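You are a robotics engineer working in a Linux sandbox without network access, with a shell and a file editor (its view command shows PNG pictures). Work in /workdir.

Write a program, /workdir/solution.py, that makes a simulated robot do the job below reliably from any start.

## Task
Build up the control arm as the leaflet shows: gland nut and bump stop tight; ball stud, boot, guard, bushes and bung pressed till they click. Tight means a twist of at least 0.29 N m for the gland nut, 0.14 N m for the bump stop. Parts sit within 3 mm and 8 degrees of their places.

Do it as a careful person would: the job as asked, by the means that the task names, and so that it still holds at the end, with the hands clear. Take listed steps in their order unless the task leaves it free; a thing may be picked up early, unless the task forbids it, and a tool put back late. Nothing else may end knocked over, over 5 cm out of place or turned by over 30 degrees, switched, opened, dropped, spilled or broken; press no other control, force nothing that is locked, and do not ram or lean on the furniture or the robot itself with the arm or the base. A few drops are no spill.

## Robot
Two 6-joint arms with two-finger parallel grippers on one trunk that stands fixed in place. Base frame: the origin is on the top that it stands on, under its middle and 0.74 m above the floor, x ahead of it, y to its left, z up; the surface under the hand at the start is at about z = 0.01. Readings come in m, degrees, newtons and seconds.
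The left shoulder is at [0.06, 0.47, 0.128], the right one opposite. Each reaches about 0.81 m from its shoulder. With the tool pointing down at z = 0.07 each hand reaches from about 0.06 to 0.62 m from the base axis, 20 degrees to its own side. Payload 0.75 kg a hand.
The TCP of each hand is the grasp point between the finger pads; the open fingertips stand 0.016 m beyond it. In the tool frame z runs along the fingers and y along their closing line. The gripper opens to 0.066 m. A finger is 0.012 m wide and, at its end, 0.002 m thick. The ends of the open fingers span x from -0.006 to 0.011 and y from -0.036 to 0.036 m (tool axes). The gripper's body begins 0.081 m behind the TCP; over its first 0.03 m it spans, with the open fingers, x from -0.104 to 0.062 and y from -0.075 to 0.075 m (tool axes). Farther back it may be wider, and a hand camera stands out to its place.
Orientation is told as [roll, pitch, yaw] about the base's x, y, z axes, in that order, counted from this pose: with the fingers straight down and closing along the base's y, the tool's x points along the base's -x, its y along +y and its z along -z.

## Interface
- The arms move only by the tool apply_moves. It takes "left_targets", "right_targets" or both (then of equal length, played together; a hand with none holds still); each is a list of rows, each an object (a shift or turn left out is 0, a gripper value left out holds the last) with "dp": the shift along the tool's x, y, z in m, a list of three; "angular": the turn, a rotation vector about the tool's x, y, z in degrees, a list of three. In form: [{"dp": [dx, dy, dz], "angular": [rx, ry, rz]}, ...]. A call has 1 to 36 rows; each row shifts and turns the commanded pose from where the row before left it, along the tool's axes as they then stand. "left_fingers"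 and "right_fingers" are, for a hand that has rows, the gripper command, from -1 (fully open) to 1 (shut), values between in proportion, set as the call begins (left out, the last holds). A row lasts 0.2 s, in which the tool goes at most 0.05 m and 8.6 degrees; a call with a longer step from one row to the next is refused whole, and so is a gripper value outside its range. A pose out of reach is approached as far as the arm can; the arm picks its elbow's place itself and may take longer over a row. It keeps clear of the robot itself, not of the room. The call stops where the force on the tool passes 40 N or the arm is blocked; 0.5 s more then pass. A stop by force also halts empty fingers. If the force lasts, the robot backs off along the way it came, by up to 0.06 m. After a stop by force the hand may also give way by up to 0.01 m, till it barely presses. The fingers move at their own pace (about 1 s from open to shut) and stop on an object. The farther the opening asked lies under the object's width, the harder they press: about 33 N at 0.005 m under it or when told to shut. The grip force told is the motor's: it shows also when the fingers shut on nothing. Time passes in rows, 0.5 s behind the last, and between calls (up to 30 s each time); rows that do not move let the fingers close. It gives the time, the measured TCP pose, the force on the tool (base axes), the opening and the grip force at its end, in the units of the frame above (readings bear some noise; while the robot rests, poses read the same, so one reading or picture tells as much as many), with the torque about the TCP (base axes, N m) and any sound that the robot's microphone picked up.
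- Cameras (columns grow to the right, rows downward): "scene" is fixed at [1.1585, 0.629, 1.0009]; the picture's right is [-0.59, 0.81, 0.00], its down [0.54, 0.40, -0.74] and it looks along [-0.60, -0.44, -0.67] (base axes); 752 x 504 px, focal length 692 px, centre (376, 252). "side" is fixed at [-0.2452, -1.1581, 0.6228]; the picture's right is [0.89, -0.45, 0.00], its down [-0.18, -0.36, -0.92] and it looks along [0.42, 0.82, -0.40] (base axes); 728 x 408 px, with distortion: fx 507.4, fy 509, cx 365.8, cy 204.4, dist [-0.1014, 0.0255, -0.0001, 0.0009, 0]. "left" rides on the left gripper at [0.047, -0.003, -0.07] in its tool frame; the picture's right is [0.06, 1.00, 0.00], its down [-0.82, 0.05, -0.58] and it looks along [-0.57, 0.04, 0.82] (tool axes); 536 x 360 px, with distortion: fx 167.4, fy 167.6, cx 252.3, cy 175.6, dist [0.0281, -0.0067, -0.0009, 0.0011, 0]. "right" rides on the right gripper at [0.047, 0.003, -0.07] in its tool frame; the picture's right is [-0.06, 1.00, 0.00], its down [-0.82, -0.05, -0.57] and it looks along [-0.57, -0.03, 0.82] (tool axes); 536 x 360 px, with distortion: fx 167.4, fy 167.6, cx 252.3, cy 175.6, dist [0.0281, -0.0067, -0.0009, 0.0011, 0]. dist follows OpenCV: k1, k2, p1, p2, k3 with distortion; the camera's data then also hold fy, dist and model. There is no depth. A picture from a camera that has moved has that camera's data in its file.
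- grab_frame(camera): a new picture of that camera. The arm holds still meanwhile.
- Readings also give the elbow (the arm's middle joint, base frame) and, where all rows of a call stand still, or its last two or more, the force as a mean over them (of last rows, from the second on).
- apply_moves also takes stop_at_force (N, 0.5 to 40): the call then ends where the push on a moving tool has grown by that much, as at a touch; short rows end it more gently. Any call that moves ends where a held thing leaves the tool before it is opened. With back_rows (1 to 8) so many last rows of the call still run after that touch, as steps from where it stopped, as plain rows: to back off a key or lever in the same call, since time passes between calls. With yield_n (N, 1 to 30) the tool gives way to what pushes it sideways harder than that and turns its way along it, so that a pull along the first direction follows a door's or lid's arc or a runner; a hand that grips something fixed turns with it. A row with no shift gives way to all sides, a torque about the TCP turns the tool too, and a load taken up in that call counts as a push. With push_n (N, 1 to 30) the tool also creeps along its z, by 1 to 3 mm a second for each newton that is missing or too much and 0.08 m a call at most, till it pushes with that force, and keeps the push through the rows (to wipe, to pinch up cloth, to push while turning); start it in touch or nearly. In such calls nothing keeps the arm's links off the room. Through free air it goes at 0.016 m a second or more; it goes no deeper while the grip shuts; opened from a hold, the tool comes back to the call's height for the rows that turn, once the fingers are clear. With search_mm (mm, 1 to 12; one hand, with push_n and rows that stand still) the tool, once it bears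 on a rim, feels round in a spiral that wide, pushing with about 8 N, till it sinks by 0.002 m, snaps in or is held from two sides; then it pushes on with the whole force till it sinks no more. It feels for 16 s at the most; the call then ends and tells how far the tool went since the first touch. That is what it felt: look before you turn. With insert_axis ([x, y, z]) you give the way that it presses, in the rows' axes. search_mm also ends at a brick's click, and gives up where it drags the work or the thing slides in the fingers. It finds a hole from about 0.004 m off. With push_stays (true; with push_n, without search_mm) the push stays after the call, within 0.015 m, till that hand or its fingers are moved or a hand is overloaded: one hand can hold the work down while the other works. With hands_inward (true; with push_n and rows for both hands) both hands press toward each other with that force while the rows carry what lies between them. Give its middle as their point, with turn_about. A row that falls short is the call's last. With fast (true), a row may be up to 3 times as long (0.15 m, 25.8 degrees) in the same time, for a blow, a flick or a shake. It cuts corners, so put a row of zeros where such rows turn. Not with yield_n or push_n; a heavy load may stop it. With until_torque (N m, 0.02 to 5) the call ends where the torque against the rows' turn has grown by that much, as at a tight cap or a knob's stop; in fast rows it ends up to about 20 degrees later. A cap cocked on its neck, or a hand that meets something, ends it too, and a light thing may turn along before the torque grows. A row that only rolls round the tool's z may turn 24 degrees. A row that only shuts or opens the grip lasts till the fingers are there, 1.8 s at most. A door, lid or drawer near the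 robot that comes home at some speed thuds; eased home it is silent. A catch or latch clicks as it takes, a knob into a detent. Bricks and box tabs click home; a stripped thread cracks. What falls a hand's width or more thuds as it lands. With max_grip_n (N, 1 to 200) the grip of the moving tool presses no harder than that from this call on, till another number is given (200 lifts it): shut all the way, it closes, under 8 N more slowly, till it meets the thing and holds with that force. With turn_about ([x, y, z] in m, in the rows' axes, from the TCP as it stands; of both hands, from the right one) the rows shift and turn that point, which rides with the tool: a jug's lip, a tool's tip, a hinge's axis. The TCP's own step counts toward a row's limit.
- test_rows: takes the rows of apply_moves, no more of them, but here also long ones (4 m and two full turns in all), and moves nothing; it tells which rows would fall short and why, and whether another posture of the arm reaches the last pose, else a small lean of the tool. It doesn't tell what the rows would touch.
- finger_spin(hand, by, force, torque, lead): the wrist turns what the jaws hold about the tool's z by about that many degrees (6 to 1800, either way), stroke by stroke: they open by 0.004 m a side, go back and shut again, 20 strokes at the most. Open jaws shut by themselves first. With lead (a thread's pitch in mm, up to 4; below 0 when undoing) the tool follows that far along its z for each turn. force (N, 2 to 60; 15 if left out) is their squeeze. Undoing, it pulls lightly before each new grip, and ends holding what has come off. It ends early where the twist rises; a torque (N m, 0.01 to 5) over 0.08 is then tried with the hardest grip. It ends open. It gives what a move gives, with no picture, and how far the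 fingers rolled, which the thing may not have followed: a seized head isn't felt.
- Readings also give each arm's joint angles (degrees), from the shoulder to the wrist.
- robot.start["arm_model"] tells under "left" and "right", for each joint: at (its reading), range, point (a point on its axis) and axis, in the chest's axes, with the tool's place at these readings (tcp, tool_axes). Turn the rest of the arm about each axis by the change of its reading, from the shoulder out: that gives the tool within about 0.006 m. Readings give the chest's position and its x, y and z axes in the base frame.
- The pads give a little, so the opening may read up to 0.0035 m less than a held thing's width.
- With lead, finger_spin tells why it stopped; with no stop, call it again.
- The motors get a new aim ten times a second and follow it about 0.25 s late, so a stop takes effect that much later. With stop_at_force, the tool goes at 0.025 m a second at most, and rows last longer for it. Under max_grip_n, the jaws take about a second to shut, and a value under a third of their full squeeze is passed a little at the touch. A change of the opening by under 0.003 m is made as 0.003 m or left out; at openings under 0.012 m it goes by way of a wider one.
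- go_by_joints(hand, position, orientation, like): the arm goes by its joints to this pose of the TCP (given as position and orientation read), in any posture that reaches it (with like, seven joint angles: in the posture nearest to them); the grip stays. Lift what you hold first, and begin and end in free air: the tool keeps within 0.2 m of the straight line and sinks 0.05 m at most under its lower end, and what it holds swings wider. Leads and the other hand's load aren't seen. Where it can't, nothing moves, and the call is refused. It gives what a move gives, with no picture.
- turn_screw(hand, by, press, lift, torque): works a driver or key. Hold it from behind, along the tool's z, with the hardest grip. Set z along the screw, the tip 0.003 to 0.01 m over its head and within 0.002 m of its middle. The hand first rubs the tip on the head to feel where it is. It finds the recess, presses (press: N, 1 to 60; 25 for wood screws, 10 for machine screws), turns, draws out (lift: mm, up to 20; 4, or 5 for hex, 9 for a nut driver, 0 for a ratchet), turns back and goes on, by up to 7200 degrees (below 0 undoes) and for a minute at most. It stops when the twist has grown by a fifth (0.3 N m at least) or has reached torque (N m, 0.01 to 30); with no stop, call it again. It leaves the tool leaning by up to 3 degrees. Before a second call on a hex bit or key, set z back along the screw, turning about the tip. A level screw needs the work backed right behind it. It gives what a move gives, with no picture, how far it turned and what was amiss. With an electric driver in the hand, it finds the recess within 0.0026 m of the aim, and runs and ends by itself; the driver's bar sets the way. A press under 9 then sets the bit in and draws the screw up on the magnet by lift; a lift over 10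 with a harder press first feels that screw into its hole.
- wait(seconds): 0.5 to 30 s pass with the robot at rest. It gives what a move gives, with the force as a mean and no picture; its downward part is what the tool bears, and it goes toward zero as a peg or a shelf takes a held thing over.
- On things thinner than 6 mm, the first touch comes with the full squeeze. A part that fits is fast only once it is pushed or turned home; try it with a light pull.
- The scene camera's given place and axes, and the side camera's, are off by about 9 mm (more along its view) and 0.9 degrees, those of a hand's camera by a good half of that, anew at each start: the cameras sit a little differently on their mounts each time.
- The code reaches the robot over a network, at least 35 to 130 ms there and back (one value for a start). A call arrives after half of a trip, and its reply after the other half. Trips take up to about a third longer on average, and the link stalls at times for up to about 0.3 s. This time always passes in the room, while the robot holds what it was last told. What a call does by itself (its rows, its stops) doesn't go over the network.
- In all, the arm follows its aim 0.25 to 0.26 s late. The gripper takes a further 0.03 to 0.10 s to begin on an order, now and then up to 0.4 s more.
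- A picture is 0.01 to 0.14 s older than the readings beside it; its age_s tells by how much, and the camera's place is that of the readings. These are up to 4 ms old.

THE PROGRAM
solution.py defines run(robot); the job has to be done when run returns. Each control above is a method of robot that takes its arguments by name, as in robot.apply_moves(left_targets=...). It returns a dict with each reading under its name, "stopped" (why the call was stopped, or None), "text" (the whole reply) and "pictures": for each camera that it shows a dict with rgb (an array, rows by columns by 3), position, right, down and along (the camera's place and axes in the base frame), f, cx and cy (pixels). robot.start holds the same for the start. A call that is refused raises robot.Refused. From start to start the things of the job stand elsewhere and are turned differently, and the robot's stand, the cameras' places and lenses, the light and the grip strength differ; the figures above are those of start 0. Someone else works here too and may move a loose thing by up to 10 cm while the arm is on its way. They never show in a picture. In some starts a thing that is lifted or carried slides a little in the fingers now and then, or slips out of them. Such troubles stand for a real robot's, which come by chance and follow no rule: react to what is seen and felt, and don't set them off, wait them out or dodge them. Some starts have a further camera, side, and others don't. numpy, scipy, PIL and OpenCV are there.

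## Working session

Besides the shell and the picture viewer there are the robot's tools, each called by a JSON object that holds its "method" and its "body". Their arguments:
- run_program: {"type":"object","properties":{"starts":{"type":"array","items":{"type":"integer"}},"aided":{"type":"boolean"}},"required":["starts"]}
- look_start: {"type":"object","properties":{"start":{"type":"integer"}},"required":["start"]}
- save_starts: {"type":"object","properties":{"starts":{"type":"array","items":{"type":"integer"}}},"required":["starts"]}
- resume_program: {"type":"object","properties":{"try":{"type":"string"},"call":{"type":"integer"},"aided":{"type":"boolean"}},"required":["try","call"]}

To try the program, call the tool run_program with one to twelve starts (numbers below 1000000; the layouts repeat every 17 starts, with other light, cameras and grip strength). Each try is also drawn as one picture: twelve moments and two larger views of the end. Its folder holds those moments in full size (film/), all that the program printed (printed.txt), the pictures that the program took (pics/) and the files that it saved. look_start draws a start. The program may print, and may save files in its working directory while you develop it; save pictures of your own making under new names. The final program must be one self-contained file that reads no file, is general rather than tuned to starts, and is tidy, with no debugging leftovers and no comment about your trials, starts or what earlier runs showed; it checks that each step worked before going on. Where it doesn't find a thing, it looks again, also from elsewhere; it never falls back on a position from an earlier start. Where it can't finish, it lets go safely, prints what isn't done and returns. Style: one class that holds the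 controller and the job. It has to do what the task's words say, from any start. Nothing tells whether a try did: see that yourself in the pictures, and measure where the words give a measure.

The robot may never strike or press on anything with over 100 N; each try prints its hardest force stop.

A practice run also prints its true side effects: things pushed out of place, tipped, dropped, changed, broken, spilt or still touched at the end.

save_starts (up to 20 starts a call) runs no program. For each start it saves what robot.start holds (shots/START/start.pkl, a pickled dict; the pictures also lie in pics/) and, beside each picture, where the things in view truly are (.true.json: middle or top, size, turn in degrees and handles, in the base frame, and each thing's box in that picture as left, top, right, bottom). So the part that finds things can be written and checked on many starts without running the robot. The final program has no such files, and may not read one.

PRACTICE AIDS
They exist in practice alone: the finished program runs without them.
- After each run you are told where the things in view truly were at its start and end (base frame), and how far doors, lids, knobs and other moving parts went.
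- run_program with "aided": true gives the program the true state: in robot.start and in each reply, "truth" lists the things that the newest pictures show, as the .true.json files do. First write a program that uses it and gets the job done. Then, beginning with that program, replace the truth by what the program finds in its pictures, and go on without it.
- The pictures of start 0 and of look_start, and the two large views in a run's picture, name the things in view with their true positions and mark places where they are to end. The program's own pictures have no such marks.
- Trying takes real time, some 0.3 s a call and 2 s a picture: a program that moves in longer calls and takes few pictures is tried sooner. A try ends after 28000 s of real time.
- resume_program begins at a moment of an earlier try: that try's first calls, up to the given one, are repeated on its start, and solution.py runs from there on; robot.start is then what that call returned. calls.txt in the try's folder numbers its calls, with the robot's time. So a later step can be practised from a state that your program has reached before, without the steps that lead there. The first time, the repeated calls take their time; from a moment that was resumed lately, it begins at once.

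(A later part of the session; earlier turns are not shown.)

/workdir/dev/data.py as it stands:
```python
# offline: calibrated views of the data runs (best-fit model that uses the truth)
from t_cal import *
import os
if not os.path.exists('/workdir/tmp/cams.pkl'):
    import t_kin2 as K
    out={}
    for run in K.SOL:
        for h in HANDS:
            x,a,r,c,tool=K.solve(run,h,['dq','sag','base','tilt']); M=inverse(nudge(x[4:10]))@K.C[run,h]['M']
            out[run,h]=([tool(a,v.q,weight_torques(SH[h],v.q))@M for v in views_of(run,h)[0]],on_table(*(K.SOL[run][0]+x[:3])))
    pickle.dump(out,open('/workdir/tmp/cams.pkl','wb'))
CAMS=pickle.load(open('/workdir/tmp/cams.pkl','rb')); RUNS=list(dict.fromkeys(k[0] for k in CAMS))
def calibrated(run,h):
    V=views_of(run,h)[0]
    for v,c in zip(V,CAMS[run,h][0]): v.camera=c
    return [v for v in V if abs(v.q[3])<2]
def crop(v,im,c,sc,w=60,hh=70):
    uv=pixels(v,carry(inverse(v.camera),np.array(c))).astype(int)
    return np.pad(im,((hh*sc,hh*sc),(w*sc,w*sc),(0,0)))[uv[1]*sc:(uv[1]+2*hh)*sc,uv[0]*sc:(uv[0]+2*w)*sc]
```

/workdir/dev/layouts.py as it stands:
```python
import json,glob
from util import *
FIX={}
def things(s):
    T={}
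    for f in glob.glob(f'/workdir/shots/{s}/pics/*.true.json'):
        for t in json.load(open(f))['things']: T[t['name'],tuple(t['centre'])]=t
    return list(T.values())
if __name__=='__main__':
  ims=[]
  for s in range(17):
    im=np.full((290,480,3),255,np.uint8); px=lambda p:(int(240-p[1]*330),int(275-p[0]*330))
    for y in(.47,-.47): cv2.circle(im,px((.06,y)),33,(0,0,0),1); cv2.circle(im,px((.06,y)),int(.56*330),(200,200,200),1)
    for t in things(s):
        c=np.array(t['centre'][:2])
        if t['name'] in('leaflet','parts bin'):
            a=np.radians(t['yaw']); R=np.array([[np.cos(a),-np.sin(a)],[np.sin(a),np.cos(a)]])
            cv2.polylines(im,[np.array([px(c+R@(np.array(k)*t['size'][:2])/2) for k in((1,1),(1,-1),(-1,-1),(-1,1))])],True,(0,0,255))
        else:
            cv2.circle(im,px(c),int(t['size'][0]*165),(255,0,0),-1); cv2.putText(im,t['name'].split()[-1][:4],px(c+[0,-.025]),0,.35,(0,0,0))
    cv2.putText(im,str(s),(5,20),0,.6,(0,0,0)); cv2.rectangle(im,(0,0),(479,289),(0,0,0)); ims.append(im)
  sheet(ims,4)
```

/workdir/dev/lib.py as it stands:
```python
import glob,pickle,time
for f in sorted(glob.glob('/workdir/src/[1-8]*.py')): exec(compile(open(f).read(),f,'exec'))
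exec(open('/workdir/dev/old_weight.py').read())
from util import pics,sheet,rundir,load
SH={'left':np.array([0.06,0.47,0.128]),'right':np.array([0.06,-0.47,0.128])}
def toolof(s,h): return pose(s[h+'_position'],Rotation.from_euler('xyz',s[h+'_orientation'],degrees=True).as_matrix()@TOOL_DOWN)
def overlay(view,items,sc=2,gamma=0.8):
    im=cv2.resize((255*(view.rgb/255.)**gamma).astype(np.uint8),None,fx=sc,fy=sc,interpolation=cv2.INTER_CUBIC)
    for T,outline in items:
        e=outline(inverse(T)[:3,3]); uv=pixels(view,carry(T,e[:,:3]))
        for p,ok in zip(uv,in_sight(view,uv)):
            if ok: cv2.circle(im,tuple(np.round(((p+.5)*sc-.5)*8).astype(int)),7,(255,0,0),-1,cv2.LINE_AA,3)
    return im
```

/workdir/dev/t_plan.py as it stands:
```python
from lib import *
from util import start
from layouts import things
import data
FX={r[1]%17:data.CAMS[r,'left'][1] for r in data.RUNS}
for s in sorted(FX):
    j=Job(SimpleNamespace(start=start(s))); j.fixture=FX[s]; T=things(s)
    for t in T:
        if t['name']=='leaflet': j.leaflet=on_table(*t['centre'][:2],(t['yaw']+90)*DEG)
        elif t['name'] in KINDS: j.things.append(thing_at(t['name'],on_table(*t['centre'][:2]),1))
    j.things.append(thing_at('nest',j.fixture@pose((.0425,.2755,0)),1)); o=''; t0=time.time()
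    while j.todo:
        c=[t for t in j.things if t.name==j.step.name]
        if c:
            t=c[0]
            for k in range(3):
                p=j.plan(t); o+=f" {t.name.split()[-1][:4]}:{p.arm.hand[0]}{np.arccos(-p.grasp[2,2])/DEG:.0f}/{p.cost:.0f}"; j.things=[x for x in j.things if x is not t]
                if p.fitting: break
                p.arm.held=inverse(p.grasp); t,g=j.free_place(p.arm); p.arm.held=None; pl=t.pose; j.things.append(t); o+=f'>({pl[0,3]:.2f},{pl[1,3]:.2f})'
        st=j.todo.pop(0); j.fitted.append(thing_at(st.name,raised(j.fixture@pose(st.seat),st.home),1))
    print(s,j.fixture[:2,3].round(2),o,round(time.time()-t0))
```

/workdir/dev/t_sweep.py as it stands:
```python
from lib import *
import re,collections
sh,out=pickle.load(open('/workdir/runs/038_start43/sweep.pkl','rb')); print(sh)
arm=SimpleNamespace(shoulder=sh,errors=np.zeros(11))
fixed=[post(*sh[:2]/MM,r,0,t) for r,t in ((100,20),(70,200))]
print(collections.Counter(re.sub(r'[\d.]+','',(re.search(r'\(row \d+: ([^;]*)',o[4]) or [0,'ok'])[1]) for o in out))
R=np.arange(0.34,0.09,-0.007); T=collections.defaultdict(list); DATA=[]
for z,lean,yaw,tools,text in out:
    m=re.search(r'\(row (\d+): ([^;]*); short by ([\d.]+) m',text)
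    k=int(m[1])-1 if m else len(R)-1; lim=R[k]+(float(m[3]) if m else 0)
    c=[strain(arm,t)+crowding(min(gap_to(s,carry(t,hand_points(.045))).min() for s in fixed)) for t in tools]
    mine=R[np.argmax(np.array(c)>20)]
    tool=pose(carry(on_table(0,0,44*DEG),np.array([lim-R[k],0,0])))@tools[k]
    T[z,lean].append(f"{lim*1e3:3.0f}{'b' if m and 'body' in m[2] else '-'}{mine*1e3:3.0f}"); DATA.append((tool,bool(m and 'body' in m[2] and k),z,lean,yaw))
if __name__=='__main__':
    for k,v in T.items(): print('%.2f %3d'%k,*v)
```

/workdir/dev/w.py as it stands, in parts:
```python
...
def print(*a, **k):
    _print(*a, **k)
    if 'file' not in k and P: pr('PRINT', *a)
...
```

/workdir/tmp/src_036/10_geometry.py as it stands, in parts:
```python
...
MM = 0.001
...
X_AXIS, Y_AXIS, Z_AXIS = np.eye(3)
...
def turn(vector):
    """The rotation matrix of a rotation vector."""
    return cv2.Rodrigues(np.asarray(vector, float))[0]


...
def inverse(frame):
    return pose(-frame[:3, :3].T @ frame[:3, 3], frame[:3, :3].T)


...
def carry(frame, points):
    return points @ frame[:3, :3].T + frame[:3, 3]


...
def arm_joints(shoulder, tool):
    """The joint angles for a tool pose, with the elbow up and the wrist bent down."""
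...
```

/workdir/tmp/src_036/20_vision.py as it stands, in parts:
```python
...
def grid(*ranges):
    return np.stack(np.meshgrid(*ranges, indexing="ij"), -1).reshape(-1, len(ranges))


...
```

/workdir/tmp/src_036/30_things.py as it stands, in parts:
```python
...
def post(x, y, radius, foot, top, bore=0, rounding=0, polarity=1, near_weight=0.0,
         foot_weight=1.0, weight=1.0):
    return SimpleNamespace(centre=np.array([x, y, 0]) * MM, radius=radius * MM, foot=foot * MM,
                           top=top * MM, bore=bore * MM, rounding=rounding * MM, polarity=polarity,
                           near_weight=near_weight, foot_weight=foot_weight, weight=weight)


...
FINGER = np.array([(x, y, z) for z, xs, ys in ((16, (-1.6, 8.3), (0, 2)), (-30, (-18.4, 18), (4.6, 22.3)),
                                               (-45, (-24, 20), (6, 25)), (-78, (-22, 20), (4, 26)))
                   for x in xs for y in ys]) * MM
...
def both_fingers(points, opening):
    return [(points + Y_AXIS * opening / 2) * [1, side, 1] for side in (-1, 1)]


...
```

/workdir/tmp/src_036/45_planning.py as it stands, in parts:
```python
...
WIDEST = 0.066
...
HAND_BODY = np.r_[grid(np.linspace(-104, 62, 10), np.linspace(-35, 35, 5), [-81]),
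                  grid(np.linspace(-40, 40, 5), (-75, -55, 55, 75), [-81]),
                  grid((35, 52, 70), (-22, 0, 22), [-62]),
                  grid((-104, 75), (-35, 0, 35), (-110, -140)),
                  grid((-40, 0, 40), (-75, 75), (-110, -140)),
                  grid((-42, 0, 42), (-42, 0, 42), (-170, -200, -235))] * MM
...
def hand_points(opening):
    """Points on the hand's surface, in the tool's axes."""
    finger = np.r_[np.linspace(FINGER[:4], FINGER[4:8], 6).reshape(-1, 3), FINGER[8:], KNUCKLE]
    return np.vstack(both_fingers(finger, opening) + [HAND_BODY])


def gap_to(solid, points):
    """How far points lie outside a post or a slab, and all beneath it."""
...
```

```bash
cd /workdir/dev; cat > t_sweep2.py <<'E'
from t_sweep import *
from scipy.optimize import least_squares
D=[d for d in DATA if d[1]]; F=[d for d in DATA if not d[1]]
def boxdist(p,lo,hi):
    q=np.maximum(lo-p,p-hi); return np.linalg.norm(np.maximum(q,0),axis=-1)+np.minimum(q.max(-1),0)
def dist(tool,v):
    R,zc,w=v[:3]; j=arm_joints(sh,tool); side=turn(Z_AXIS*j[0])@Y_AXIS
    pts=np.array([sh*[1,1,0]+Z_AXIS*z*MM+side*s*w*MM for z in np.linspace(60,zc,8) for s in np.linspace(-1,1,9)])
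    p=carry(inverse(tool),pts)/MM
    a=boxdist(p,np.array([v[3],-v[5],-150]),np.array([v[4],v[5],v[6]])).min()
    b=boxdist(p,np.array([0,-22,-120]),np.array([v[7],22,v[8]])).min()
    return min(a,b)-R
def res(v): return np.r_[[dist(d[0],v) for d in D],[min(dist(d[0],v),0) for d in F],(v-v0)/30]
v0=np.array([50,128,30,-30,30,100,-81,70,-55.])
r=least_squares(res,v0,loss='soft_l1',f_scale=3); print(r.x.round(0),np.abs(r.fun[:len(D)]).mean())
for d,e in zip(D,r.fun):
    if abs(e)>7: print(d[2:],round(e))
E
python3 t_sweep2.py
```

```text
[ 0.06  -0.47   0.128]
Counter({"the arm would meet the robot's body": 113, 'ok': 19})
[113.  58.  -0. -24.  21.  63. -47.  33. -65.] 6.544064891320735
(0.02, 0, -30) 8
(0.02, 0, 0) -10
(0.02, -20, -60) 9
(0.02, -20, 0) 30
(0.02, -20, 30) 10
(0.02, -20, 60) 8
(0.02, 20, -150) 42
(0.02, 20, -120) 7
(0.02, 20, 120) 9
(0.02, 20, 150) 30
(0.02, -40, -60) 8
(0.02, -40, -30) -10
(0.02, -40, 30) -12
(0.02, -40, 60) 13
(0.02, -40, 150) 11
(0.06, -20, 0) -14
(0.06, -20, 30) -9
(0.06, -20, 150) 11
(0.06, 20, -30) 17
(0.06, 20, 0) 17
(0.06, 20, 30) 13
(0.06, -40, -150) 25
(0.06, -40, -120) 8
(0.06, -40, 0) 19
(0.06, -40, 120) 11
(0.06, -40, 150) 28
(0.12, -20, -60) -8
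(0.12, -20, 60) -12
(0.12, -20, 120) 10
(0.12, 20, -120) -14
(0.12, 20, -60) 11
(0.12, 20, 60) 10
(0.12, 20, 120) -10
(0.12, -40, -120) 14
(0.12, -40, -90) -7
(0.12, -40, -60) -12
(0.12, -40, 60) -17
(0.12, -40, 90) -11
(0.12, -40, 120) 14
```

```bash
cd /workdir; ls runs/036_start43 runs/036_start43/film; ls runs/036_start43/pics | tail -5
```

```text
runs/036_start43:
calls.txt
film
film.png
pics
printed.txt
solution.py

runs/036_start43/film:
00_0s.png
01_29s.png
02_75s.png
03_136s.png
04_195s.png
05_242s.png
06_374s.png
07_477s.png
08_657s.png
09_814s.png
10_1062s.png
11_1144s.png
797_right.png
803_right.json
803_right.png
808_right.json
808_right.png
```

```bash
cd /workdir/dev; cat > t_sweep2.py <<'E'
from t_sweep import *
from scipy.optimize import least_squares
D=[d for d in DATA if d[1]]; F=[d for d in DATA if not d[1]]
for op in (0.066,0.045):
  P=hand_points(op)
  def dist(tool,v):
    p=carry(tool,P); return min(gap_to(post(*sh[:2]/MM,r,0,t),p).min() for r,t in v.reshape(-1,2))/MM
  def res(v): return np.r_[[dist(d[0],v) for d in D],(v-v0)/60]
  v0=np.array([108,90,50,180.])
  r=least_squares(res,v0,loss='cauchy',f_scale=3); print(op,r.x.round(0),np.median(np.abs(r.fun[:len(D)])))
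  T=collections.defaultdict(list)
  for d in DATA: T[d[2:4]].append('%4.0f%s'%(dist(d[0],r.x),'b' if d[1] else '-'))
  for k,v in T.items(): print('%.2f %3d'%k,*v)
E
python3 t_sweep2.py; sed -n 1,91p ../src/30_things.py
```

```text
[ 0.06  -0.47   0.128]
Counter({"the arm would meet the robot's body": 113, 'ok': 19})
0.066 [109. 102.  52. 122.] 2.5647171385003165
0.02   0   -2b   -1b   -1b   -1b  -17b  -20b  -20b   -1b   -1b   -1b   -1b
0.02 -20   -3b    4b   -6b   -8b  -23b   -4b  -11b   -9b   -2b    8b    3b
0.02  20   -9b   -8b   -0b    6b   -4b   -6b   -6b    4b   -5b   -6b  -15b
0.02 -40  -11b   -0b   -6b   -4b  -23b  -23b  -23b    1b    3b    4b   -5b
0.06   0   -4b   -0b    2b    2b    3b    1b   -3b   -0b    2b    3b    2b
0.06 -20   -2b   -0b   -0b   -5b   -8b   -8b   -8b   -5b    0b    2b    3b
0.06  20   -7b   -1b    0b    3b    6b    6b    2b    0b   -0b   -0b   -4b
0.06 -40    0b    1b   -1b   -6b  -20b   -6b  -20b   -6b    2b    4b    4b
0.12   0    2-    2-    0-    0-    2-    2-    2-    2b    0-    2-    2-
0.12 -20    0-    0-    0b    0b    0b    0-    0b    0b    0b    0b    0-
0.12  20    3b    3b    3b    3b    3-    3-    3-    3b    3b    3b    3b
0.12 -40    1-    1b    1b    1b    9b    0b    7b    1b    1b    1b    1-
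0.045 [115. 102.  26. 175.] 3.2414129737221575
0.02   0   -3b   -1b   -1b   -1b  -20b  -20b  -20b   -1b   -1b   -1b   -1b
0.02 -20   -8b    1b   -6b  -14b  -27b   -4b  -17b  -15b   -6b    3b   -2b
0.02  20  -14b  -14b   -6b    3b   -6b  -11b   -8b    1b   -6b  -12b  -21b
0.02 -40  -14b    1b   -7b  -10b  -25b  -28b  -28b   -5b   -3b    6b   -7b
0.06   0   -8b    2b    3b    3b   -1b   -7b   -7b    2b    3b    3b   -1b
0.06 -20   -7b    2b    1b   -1b   -8b   -8b   -8b   -1b    3b    4b   -1b
0.06  20   -8b    2b    3b    5b    4b   -3b   -1b    2b    1b    3b   -7b
0.06 -40   -2b    2b    3b   -5b  -20b   -6b  -20b   -5b    6b    6b    2b
0.12   0    2-    2-    2-    2-    2-    2-    2-    2b    2-    2-    2-
0.12 -20    0-    0-    0b    0b    0b  -18-    0b    0b    0b    0b    0-
0.12  20   -2b    3b    3b    3b    3-    3-    3-    3b    3b    3b   -2b
0.12 -40    1-    1b    1b    2b    4b  -19b    4b    1b    1b    1b    1-
# ---------------------------------------------------------------- the things (mm)

def post(x, y, radius, foot, top, bore=0, rounding=0, polarity=1, near_weight=0.0,
         foot_weight=1.0, weight=1.0):
    return SimpleNamespace(centre=np.array([x, y, 0]) * MM, radius=radius * MM, foot=foot * MM,
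                           top=top * MM, bore=bore * MM, rounding=rounding * MM, polarity=polarity,
                           near_weight=near_weight, foot_weight=foot_weight, weight=weight)


def slab(corners, foot, top, counts, rounding=0, polarity=1):
    corners = np.c_[corners, np.zeros(len(corners))] * MM
    outward = np.cross(unit(np.roll(corners, -1, 0) - corners), Z_AXIS)
    return SimpleNamespace(corners=corners, outward=outward, foot=foot * MM, top=top * MM,
                           counts=counts, rounding=rounding * MM, polarity=polarity)


def corners_of(solid):
    if hasattr(solid, "radius"):
        return solid.centre + circles(np.array([[solid.radius, solid.foot], [solid.radius, solid.top]]))
    return np.r_[solid.corners + solid.foot * Z_AXIS, solid.corners + solid.top * Z_AXIS]


def circles(rings):
    """Points on circles (radius, height) round the z axis."""
    return (spokes(12)[0][:, None] * rings[:, :1] + rings[:, 1:] * Z_AXIS).reshape(-1, 3)


# The fixture's axes: from the middle of its plate's foot, y towards the ball joint.
HOUSING, SMALL_EYE, LARGE_EYE = (-37.6, 155.9), (-62.4, -80.0), (62.7, -150.4)
PAD, BOSS = (-39.2, 60.6), (14.8, -70.1)
FIXTURE = [
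    slab([(-107, -200), (107, -200), (107, 200), (-107, 200)], 0, 10.1, (40, 70, 40, 70), 0.4, 0),
    slab([(-58.6, 130), (-57.9, 48), (-18.7, 48), (-19.1, 130)], 31.3, 51, (20, 0, 20, 0), 1.9),
    slab([(-57.5, 40), (-78.4, -55), (-20, -55), (-20, 40)], 31.3, 51, (20, 0, 0, 0), 1.9),
    slab([(-5.9, -75), (31.9, -136), (65.4, -115), (-2.4, -12)], 31.3, 51, (12, 0, 24, 0), 1.9),
    slab([(-37.2, -2.6), (57.3, -2.6), (57.3, 14.2), (-37.2, 14.2)], 51, 59.5, (16, 3, 16, 3)),
    slab([(22, -6), (56, -6), (56, 18), (22, 18)], 10, 50, (0, 0, 0, 0)),
    post(*HOUSING, 26.6, 31.4, 53.4, rounding=1.2),
    post(*HOUSING, 21.6, 53.4, 63.5, bore=18.1, polarity=-1, foot_weight=0),
    post(*SMALL_EYE, 26.1, 23.2, 57.6, bore=19.3, rounding=-1.2, near_weight=0.2),
    post(*LARGE_EYE, 29.8, 23.2, 57.6, bore=23.2, rounding=-1.2, near_weight=0.2),
    post(*PAD, 18, 51, 54.3, polarity=0, near_weight=0.5, foot_weight=0),
    post(*PAD, 3.8, 54.3, 62, polarity=-1),
    post(*BOSS, 14, 51, 61.9, bore=6.8, near_weight=0.5),
] + [post(x, y, 6.7, 10.1, 14.8, polarity=0, weight=0.3) for x in (-93.8, 93.8) for y in (-186.8, 186.8)]

MAST = [post(0, 0, 48, 0, 42), post(0, 0, 35, 42, 110), post(-25, 0, 35, 110, 250)]

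# The leaflet leans back on its stand; its axes start under its middle, with x behind it.
LEAFLET = np.array([(-96.5, 210, 2), (-96.5, -210, 2), (76, -210, 265), (76, 210, 265),
                    (96.5, 210, 0), (96.5, -210, 0)]) * MM
LEAFLET_EDGES = np.vstack([line_edges(LEAFLET[k], LEAFLET[(k + 1) % 4], count, -1)
                           for k, count in enumerate((24, 16, 8, 16))])

BIN = slab([(-117, -73), (117, -73), (117, 73), (-117, 73)], 0, 125, ())
BIN_EDGES = np.vstack([line_edges(*corners_of(BIN)[list(ends)], count, 0) for ends, count in (
    ((0, 1), 5), ((1, 2), 3), ((2, 3), 5), ((3, 0), 8), ((4, 5), 10), ((5, 6), 6), ((6, 7), 10))])

# A finger in the tool's axes, with y counted outward from its pad.
FINGER = np.array([(x, y, z) for z, xs, ys in ((16, (-1.6, 8.3), (0, 2)), (-30, (-18.4, 18), (4.6, 22.3)),
                                               (-45, (-24, 20), (6, 25)), (-78, (-22, 20), (4, 26)))
                   for x in xs for y in ys]) * MM
KNUCKLE = grid((0, 26), (0, 26), (-45, -62)) * MM


def both_fingers(points, opening):
    return [(points + Y_AXIS * opening / 2) * [1, side, 1] for side in (-1, 1)]


def finger_outline(opening, _eye):
    corners = np.array([(14.7, 16.1, -16.5), (8.5, 2.5, 14.4), (7.3, 0, 15.8), (-0.6, 0, 15.9),
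                        (-2.2, 0.2, 14.1), (-21.3, 5.5, -38)]) * MM
    return np.vstack([line_edges(*finger[k:k + 2][::side], count, 1)
                      for side, finger in zip((-1, 1), both_fingers(corners, opening))
                      for k, count in ((0, 20), (2, 6), (4, 24))])


def turned(profile, rims, polarity, paint, tint, tilts, mirror=0, soft=False):
    """A turned thing: its profile (radius, height) from the foot up, the rims that show
    as edges (radius, height, polarity, weight), and a circle on it whose tint lies
    within the given bounds (a second one is for looks from below). Knocked over, it rests
    at one of the tilts (degrees). Up to the height mirror it is polished."""
    profile = np.array(profile, float) * MM
    slices = np.vstack([np.linspace(a, b, 2 + int((b[1] - a[1]) / 0.003))
                        for a, b in zip(profile, profile[1:])])
    return SimpleNamespace(profile=profile, slices=slices, radius=profile[:, 0].max(),
                           height=profile[-1, 1], polarity=polarity, tilts=tilts, soft=soft,
                           rims=[(r * MM, z * MM, sign, weight) for r, z, sign, weight in rims],
                           paint=np.reshape(paint, (-1, 2)) * MM, tint=np.transpose(tint), mirror=mirror * MM)
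```

View /workdir/runs/036_start43/film/10_1062s.png

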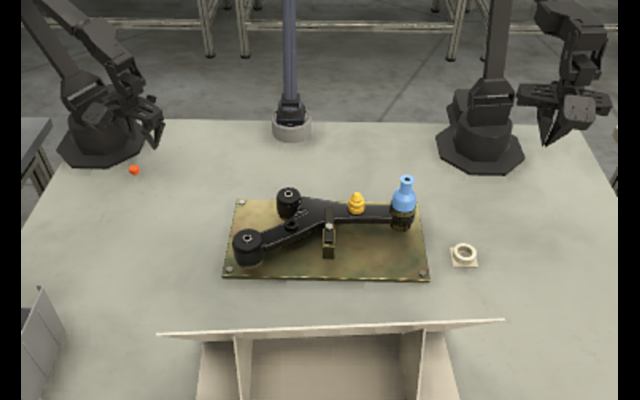

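```bash
cd /workdir/dev; cat > t_sweep2.py <<'E'
from t_sweep import *
D=[d for d in DATA if d[1]]; F=[d for d in DATA if not d[1]]
for P in (np.vstack(both_fingers(FINGER,WIDEST)), hand_points(WIDEST)[:-len(HAND_BODY)]):
  def dist(tool,v):
    p=carry(tool,P); return min(gap_to(post(*sh[:2]/MM,r,0,t),p).min() for r,t in v.reshape(-1,2))/MM
  T=collections.defaultdict(list)
  for d in DATA: T[d[2:4]].append('%4.0f%s'%(dist(d[0],np.array([112,106])),'b' if d[1] else '-'))
  for k,v in T.items(): print('%.2f %3d'%k,*v)
E
python3 t_sweep2.py; cat ../src/35_parts.py; cat sub.py
```

```text
[ 0.06  -0.47   0.128]
Counter({"the arm would meet the robot's body": 113, 'ok': 19})
0.02   0   -2b    3b    6b    8b   10b    7b    3b    7b    6b    5b    6b
0.02 -20   -6b    1b    3b   12b   -0b   49b   11b   11b    7b    5b   -0b
0.02  20   47b   11b    9b    8b    2b   -4b   -6b    5b    4b   13b   34b
0.02 -40  -14b   -3b    1b   15b   15b   42b   12b   20b   11b    1b   -8b
0.06   0   -7b   -3b   -1b   -1b   -1b   -1b   -6b   -3b   -1b   -1b   -1b
0.06 -20   -5b   -3b   -3b   -4b   -6b   -0b  -11b   -4b   -1b   -1b    0b
0.06  20  -10b   -4b   -1b   -0b    3b    3b   -1b   -3b   -3b   -3b   -7b
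0.06 -40   -3b   -2b   -4b    1b    1b   41b    1b    1b   -1b    1b    1b
0.12   0   -2-   -2-   -2-   -2-   -2-   -2-   -2-   -2b   -2-   -2-   -2-
0.12 -20   -4-   -4-   -4b   -4b   -4b   -4-   -4b   -4b   -4b   -4b   -4-
0.12  20   -2b   -2b   -2b   -2b   -2-   -2-   -2-   -2b   -2b   -2b   -2b
0.12 -40   -4-   -4b   -4b   -3b   25b   24b   23b   -4b   -4b   -4b   -4-
0.02   0   -2b    3b    4b    4b    4b   -0b   -3b    3b    4b    5b    6b
0.02 -20   -6b    1b    3b   11b   -0b   48b   11b   10b    7b    5b   -0b
0.02  20   47b   11b    9b    3b    1b   -4b   -6b    0b    4b   13b   34b
0.02 -40  -14b   -3b    1b   15b   15b   42b   12b   20b   11b    1b   -8b
0.06   0   -7b   -3b   -1b   -1b   -1b   -1b   -6b   -3b   -1b   -1b   -1b
0.06 -20   -5b   -3b   -4b   -8b  -12b   -7b  -13b   -8b   -4b   -1b    0b
0.06  20  -10b   -4b   -4b   -0b    3b    3b   -1b   -3b   -4b   -3b   -7b
0.06 -40   -3b   -2b   -4b   -2b   -4b   41b   -1b    1b   -1b    1b    1b
0.12   0   -2-   -2-   -2-   -2-   -2-   -2-   -2-   -2b   -2-   -2-   -2-
0.12 -20   -4-   -4-   -4b   -4b   -4b   -4-   -4b   -4b   -4b   -4b   -4-
0.12  20   -2b   -2b   -2b   -2b   -2-   -2-   -2-   -2b   -2b   -2b   -2b
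0.12 -40   -4-   -4b   -4b   -3b    8b   10b    8b   -4b   -4b   -4b   -4-
GREY = (-0.04, 0.07), (-0.05, 0.1)
KINDS = {
    "ball cup": turned([(17.5, 0), (17.9, 17)], [(17.9, 17, -1, 1), (14, 17, 1, 1), (17.5, 0, -1, 1)], 0,
                       (16, 17), [(0, 0.5), *GREY], (90, 180)),
    "ball stud": turned([(4.5, 1.5), (8.5, 3.8), (11.5, 7.3), (13.1, 11.7), (13.1, 16.3), (11.5, 20.7), (8.5, 24.2),
                         (7.9, 26), (7.9, 48), (6.2, 67.3), (5.6, 67.4), (5.6, 92.6), (4.8, 93.6)],
                        [(5.6, 67.4, 1, 1)], 1, (1, 82), [(-1.6, -0.4), *GREY], (95.5,), mirror=67.35),
    "bearing ring": turned([(17.7, 0), (17.8, 9)], [(10.5, 9, 1, 1), (15, 0, 1, 1)], 0,
                           [(14, 8), (16.5, 1)], [(-1.2, 0), (-0.5, -0.22), (-1.2, -0.5)], (90, 180)),
    "gland nut": turned([(25.8, 0), (25.8, 12.5), (15.2, 12.6), (15.2, 17)], [(11.4, 17, 1, 0.5), (21.7, 0, 1, 1)], 0,
                        (21, 10), [(-1, 0.4), (0.01, 0.07), (-0.35, 0)], (90, 180)),
    "joint boot": turned([(18.4, 0), (19, 6), (19, 12), (16.7, 17), (12.6, 21), (11.8, 23.2)], [(16, 0, 1, 1)], 1,
                         [(13, 10), (17, 3)], [(-2.7, -0.7), *GREY], (90, 180), soft=True),
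    "stud guard": turned([(23.3, 0), (22, 25), (17.8, 31), (10, 36.5), (10, 63), (13.3, 63.1), (13.3, 66.4)],
                         [(5.2, 66.4, 1, 2)], 0, (17, 18), [(-0.4, 0.3), (-0.32, -0.2), (0.16, 0.36)], (103,)),
    "large arm bush": turned([(22.4, 0), (23, 36), (27.8, 36.1), (27.8, 43), (26.6, 44.5)],
                             [(9.4, 44.5, 1, 1), (9.4, 0, 1, 1), (19.5, 0, 1, 1)], 1,
                             [(22, 41), (14, 0)], [(-1.8, -0.6), *GREY], (82, 180)),
    "small arm bush": turned([(18.4, 0), (19, 36), (23.8, 36.1), (23.8, 43), (22.6, 44.5)],
                             [(9.4, 44.5, 1, 1), (9.4, 0, 1, 1), (15.5, 0, 1, 1)], 1,
                             [(19, 41), (12, 0)], [(-1.8, -0.6), *GREY], (82, 180)),
    "bush sleeve": turned([(8.7, 0), (8.8, 48)], [(5.85, 48, 1, 2)], 1,
                          (1.5, 46), [(-2.7, -0.2), (-0.03, 0.2), (-0.3, 0.08)], (90,)),
    "bump stop": turned([(17.2, 0), (17.2, 10), (13, 11), (15.6, 14), (15.6, 22), (11, 23), (12.8, 26.5), (6, 40)],
                        [], 0, (9, 12), [(-0.9, 0.1), (0.1, 0.26), (-1.2, -0.55)], (96,)),
    "drain bung": turned([(6, 0), (6.5, 10), (11.2, 10.1), (11.2, 18.5), (10.2, 20)], [(6, 0, 0, 1)], 0,
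                         (6, 15), [(-0.7, 0.1), (0.38, 0.8), (-0.55, -0.15)], (62, 90, 180)),
    "nest": turned([(21, 4), (21, 18)], [(21, 18, -1, 1), (14.5, 18, 1, 1)], 0, (18, 18), [(0, 0.5), *GREY], ()),
}
# These catch the light in another way when they lie on their side.
LYING = {
    "ball cup": turned([(17.5, 0), (17.9, 17)], [(17.9, 17, 1, 1), (14, 17, 0, 1), (17.5, 0, 1, 1)], 0,
                       (6, 8), [(-0.3, 0.5), *GREY], ()),
    "bush sleeve": turned([(8.7, 0), (8.8, 48)], [(5.85, 48, 1, 1), (5.85, 0, 1, 1)], 0,
                          (3, 24), [(-1.2, 0.6), (-0.03, 0.2), (-0.3, 0.08)], ()),
}


def step_of(name, seat, grip, width, lean, heights, probe, ledge=0, push=0, torque=0, hold=None, stacked=False):
    """A step of the leaflet, in mm, degrees, N and N m.

    The fingertips hold the part at the height grip over its foot (at hold when it is only
    put down elsewhere), where it has that width; the tool may lean off its axis by lean.
    The heights tell where its foot clears all at the seat, where it meets the rim if it
    is off centre, where it rests under a light push, and where it is home; at the height
    ledge the fingertips meet the seat. The probe is an opening of the fingers and the
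    height at which their tips then feel the fitted part. A part that has to click is
    pushed with up to push while it is held; a stacked one sits on other push fits.
    """
    top, rim, rest, home = np.array(heights) * MM
    return SimpleNamespace(
        name=name, kind=KINDS[name], seat=np.array([*seat, 0]) * MM, grip=grip * MM, hold=(hold or grip) * MM,
        width=width * MM, lean=lean, top=top, rim=rim, rest=rest, home=home, probe=probe and np.array(probe) * MM,
        span=min(width + 24, 66) * MM, ledge=ledge * MM, push=push, torque=torque, stacked=stacked)


PITCH = 1.5 * MM
STEPS = [
    step_of("ball cup", HOUSING, 11, 35, 10, (63.5, 63.5, 38, 37.5), (0, 44), ledge=65, hold=5),
    step_of("ball stud", HOUSING, 72, 10.5, 58, (63.5, 54, 47, 42), None, push=30, hold=50),
    step_of("bearing ring", HOUSING, 6, 35, 0, (136, 63.5, 55, 54.5), (25, 65.4), ledge=65, hold=3),
    step_of("gland nut", HOUSING, 4, 52, 0, (136, 63.5, 62.3, 56.7), (38, 71), torque=0.4),
    step_of("joint boot", HOUSING, 4, 33, 10, (136, 76, 70, 69.5), (28, 90), push=24, stacked=True),
    step_of("stud guard", HOUSING, 10, 44, 20, (136, 100, 74.5, 71), (14, 139), push=30, hold=19, stacked=True),
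    step_of("large arm bush", LARGE_EYE, 39, 55.5, 10, (58.8, 58.8, 24, 22.7), (30, 70), ledge=60, push=5),
    step_of("small arm bush", SMALL_EYE, 39, 47, 10, (58.8, 58.8, 24, 22.7), (28, 70), ledge=60, push=5),
    step_of("bush sleeve", LARGE_EYE, 30, 17, 20, (67.2, 67.2, 23, 22), (12, 71.5), ledge=69),
    step_of("bush sleeve", SMALL_EYE, 30, 17, 20, (67.2, 67.2, 23, 22), (12, 71.5), ledge=69),
    step_of("bump stop", PAD, 6, 33, 0, (62, 62, 60.3, 54.3), (0, 96), torque=0.22, hold=15),
    step_of("drain bung", BOSS, 13.5, 21.5, 20, (62, 62, 58, 53), (4, 75.5), ledge=63.5, push=22),
]


def sub(f,*pairs):
    f='/workdir/'+f; s=open(f).read()
    for a,b in zip(pairs[::2],pairs[1::2]):
        assert a in s,(f,a); s=s.replace(a,b)
    open(f,'w').write(s)
import re
def method(name,new,upto=None,f='/workdir/src/50_core.py'):
    s=open(f).read()
    a=s.index('    def %s('%name); m=re.compile(r'^    (def |# ---|@)',re.M).search(s,s.index('    def %s('%(upto or name))+5)
    open(f,'w').write(s[:a]+(new.strip('\n')+'\n' if new else '')+(('\n' if new else '')+s[m.start():] if m else ''))
def func(f,name,new,upto=None):
    f='/workdir/src/'+f; s=open(f).read()
    a=s.index('\ndef %s('%name)+1; m=re.compile(r'^\S',re.M).search(s,s.index('\n',s.index('\ndef %s('%(upto or name))+1))
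    open(f,'w').write(s[:a]+(new.strip('\n')+'\n\n\n' if new else '')+(s[m.start():] if m else ''))
```

```bash
cd /workdir/dev; cat > t_sweep2.py <<'E'
from t_sweep import *
H=hand_points(WIDEST); cam=np.isclose(H[:,2],-.062)&(H[:,0]>.03)
for P in (H[~cam],np.r_[np.vstack(both_fingers(FINGER,WIDEST)),grid((-104,62),(-35,0,35),[-81])*MM]):
  def dist(tool,v):
    p=carry(tool,P); return min(gap_to(post(*sh[:2]/MM,r,0,t),p).min() for r,t in v.reshape(-1,2))/MM
  T=collections.defaultdict(list)
  for d in DATA: T[d[2:4]].append('%4.0f%s'%(dist(d[0],np.array([113,104])),'b' if d[1] else '-'))
  for k,v in T.items(): print('%.2f %3d'%k,*v)
E
python3 t_sweep2.py; (time python3 t_plan.py > ../tmp/plan_before.txt) 2>&1 | grep real; cat ../tmp/plan_before.txt
```

```text
[ 0.06  -0.47   0.128]
Counter({"the arm would meet the robot's body": 113, 'ok': 19})
0.02   0   -3b   -3b   -3b   -3b   -3b   -3b   -4b   -3b   -3b   -3b   -3b
0.02 -20   -7b   -0b   -8b  -12b  -27b   -6b  -15b  -13b   -6b    4b   -1b
0.02  20  -13b  -12b   -4b    2b   -0b   -5b   -7b   -1b   -8b  -10b  -19b
0.02 -40  -15b   -4b   -9b   -8b  -25b  -26b  -26b   -3b   -1b    0b   -9b
0.06   0   -8b   -4b   -2b   -2b   -1b   -1b   -7b   -4b   -2b   -1b   -2b
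0.06 -20   -6b   -4b   -4b   -9b  -11b   -8b  -11b   -9b   -2b   -2b   -1b
0.06  20  -10b   -5b   -2b   -1b    2b    2b   -2b   -4b   -4b   -4b   -8b
0.06 -40   -4b   -3b   -5b   -8b  -22b   -8b  -22b   -8b   -2b    0b    0b
0.12   0   -0-   -0-   -0-   -0-   -0-   -0-   -0-   -0b   -0-   -0-    0-
0.12 -20   -2-   -2-   -2b   -2b   -2b   -2-   -2b   -2b   -2b   -2b   -2-
0.12  20    0b    0b    0b    0b    0-    0-    0-    0b    0b    0b    0b
0.12 -40   -2-   -2b   -2b   -2b   10b   10b   10b   -2b   -2b   -2b   -2-
0.02   0   -3b    2b    5b    7b   -3b   -3b   -3b    6b    5b    4b   -3b
0.02 -20   -7b   -0b    2b   11b  -27b    3b  -15b   10b    6b    4b   -1b
0.02  20   -7b   10b    8b    7b    1b   -5b   -7b    4b    3b   12b  -19b
0.02 -40  -15b   -4b    0b   14b   -3b    2b   -6b   19b   10b    0b   -9b
0.06   0   -8b   -4b   -2b   -2b   -1b   -1b   -7b   -4b   -2b   -1b   -2b
0.06 -20   -6b   -4b   -4b   -5b   -7b   -1b   -9b   -5b   -2b   -2b   -1b
0.06  20  -10b   -5b   -2b   -1b    2b    2b   -2b   -4b   -4b   -4b   -8b
0.06 -40   -4b   -3b   -5b    3b  -22b    1b  -22b    3b   -2b    0b    0b
0.12   0   -0-   -0-   -0-   -0-   -0-   -0-   -0-   -0b   -0-   -0-    0-
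0.12 -20   -2-   -2-   -2b   -2b   -2b   -2-   -2b   -2b   -2b   -2b   -2-
0.12  20    0b    0b    0b    0b    0-    0-    0-    0b    0b    0b    0b
0.12 -40   -2-   -2b   -2b   -2b   24b   23b   22b   -2b   -2b   -2b   -2-
real	0m57.922s
0 [ 0.37 -0.11]  cup:l0/0 stud:l20/6 ring:l0/1 nut:l10/21>(0.18,0.08) nut:lnan/1 boot:l0/1 guar:l0/1 bush:r0/0 bush:r0/0 slee:r0/0 slee:r0/0 stop:r0/1 bung:r0/0 6
1 [ 0.37 -0.01]  cup:l0/0 stud:l0/0 ring:l0/0 nut:l0/1 boot:l10/1 guar:l0/0 bush:r0/0 bush:r0/0 slee:r0/0 slee:r0/1 stop:r0/20>(0.19,-0.01) stop:lnan/0 bung:r10/1 4
2 [0.32 0.04]  cup:l0/0 stud:l0/0 ring:l0/1 nut:l0/0 boot:l10/1 guar:l0/0 bush:r0/0 bush:r20/22>(0.28,-0.23) bush:r0/0 slee:r10/1 slee:r0/0 stop:r0/20>(0.14,-0.02) stop:l0/0 bung:r0/0 5
4 [ 0.37 -0.01]  cup:l10/3 stud:l0/1 ring:l0/0 nut:l0/0 boot:l0/0 guar:l0/1 bush:r20/22>(0.18,-0.12) bush:r0/0 bush:r0/0 slee:r0/0 slee:r0/0 stop:r0/20>(0.19,-0.01) stop:lnan/0 bung:r0/0 5
5 [0.32 0.04]  cup:l0/2 stud:l0/0 ring:l0/0 nut:l0/0 boot:l0/0 guar:l0/0 bush:r0/0 bush:r0/0 slee:r0/0 slee:r0/0 stop:r0/20>(0.14,-0.02) stop:l0/0 bung:r0/0 4
6 [ 0.27 -0.11]  cup:l0/0 stud:r10/3 ring:lnan/0 nut:l0/0 boot:l10/5 guar:l0/0 bush:r0/0 bush:r0/0 slee:r10/1 slee:r0/0 stop:r0/0 bung:r0/1 4
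8 [ 0.37 -0.11]  cup:lnan/1 stud:l0/0 ring:l0/1 nut:l0/1 boot:l10/2 guar:l0/1 bush:r0/0 bush:r10/1 slee:r0/0 slee:r0/0 stop:r0/0 bung:r0/0 3
9 [0.37 0.1 ]  cup:l10/2 stud:l0/0 ring:l0/1 nut:l0/0 boot:l0/2 guar:l0/0 bush:r10/2 bush:r10/1 slee:r10/2 slee:r30/25>(0.20,0.01) slee:lnan/1 stop:r0/20>(0.19,-0.01) stop:lnan/0 bung:r10/6 6
10 [ 0.27 -0.06]  cup:l0/0 stud:lnan/0 ring:l0/0 nut:l0/3 boot:l0/1 guar:l0/0 bush:r0/0 bush:r0/0 slee:r0/0 slee:r0/0 stop:r0/0 bung:r0/0 4
11 [ 0.27 -0.11]  cup:l0/0 stud:l10/1 ring:l0/0 nut:l0/4 boot:l0/1 guar:l0/0 bush:r0/2 bush:r10/1 slee:r0/0 slee:r0/0 stop:r0/0 bung:r0/0 3
12 [ 0.37 -0.11]  cup:l10/2 stud:l10/1 ring:l0/1 nut:l0/1 boot:l20/23>(0.40,0.47) boot:l0/1 guar:l10/1 bush:r0/0 bush:r10/1 slee:r0/0 slee:r0/0 stop:r0/0 bung:r0/1 6
14 [ 0.32 -0.06]  cup:l0/1 stud:l0/0 ring:l0/2 nut:l0/0 boot:l0/0 guar:l0/0 bush:r0/0 bush:r0/1 slee:r0/0 slee:r0/0 stop:r0/1 bung:r0/0 3
16 [ 0.37 -0.11]  cup:l10/2 stud:l0/1 ring:lnan/1 nut:l0/1 boot:l0/1 guar:l0/1 bush:r10/2 bush:r0/0 slee:r0/0 slee:r0/0 stop:r0/0 bung:r10/1 3
```

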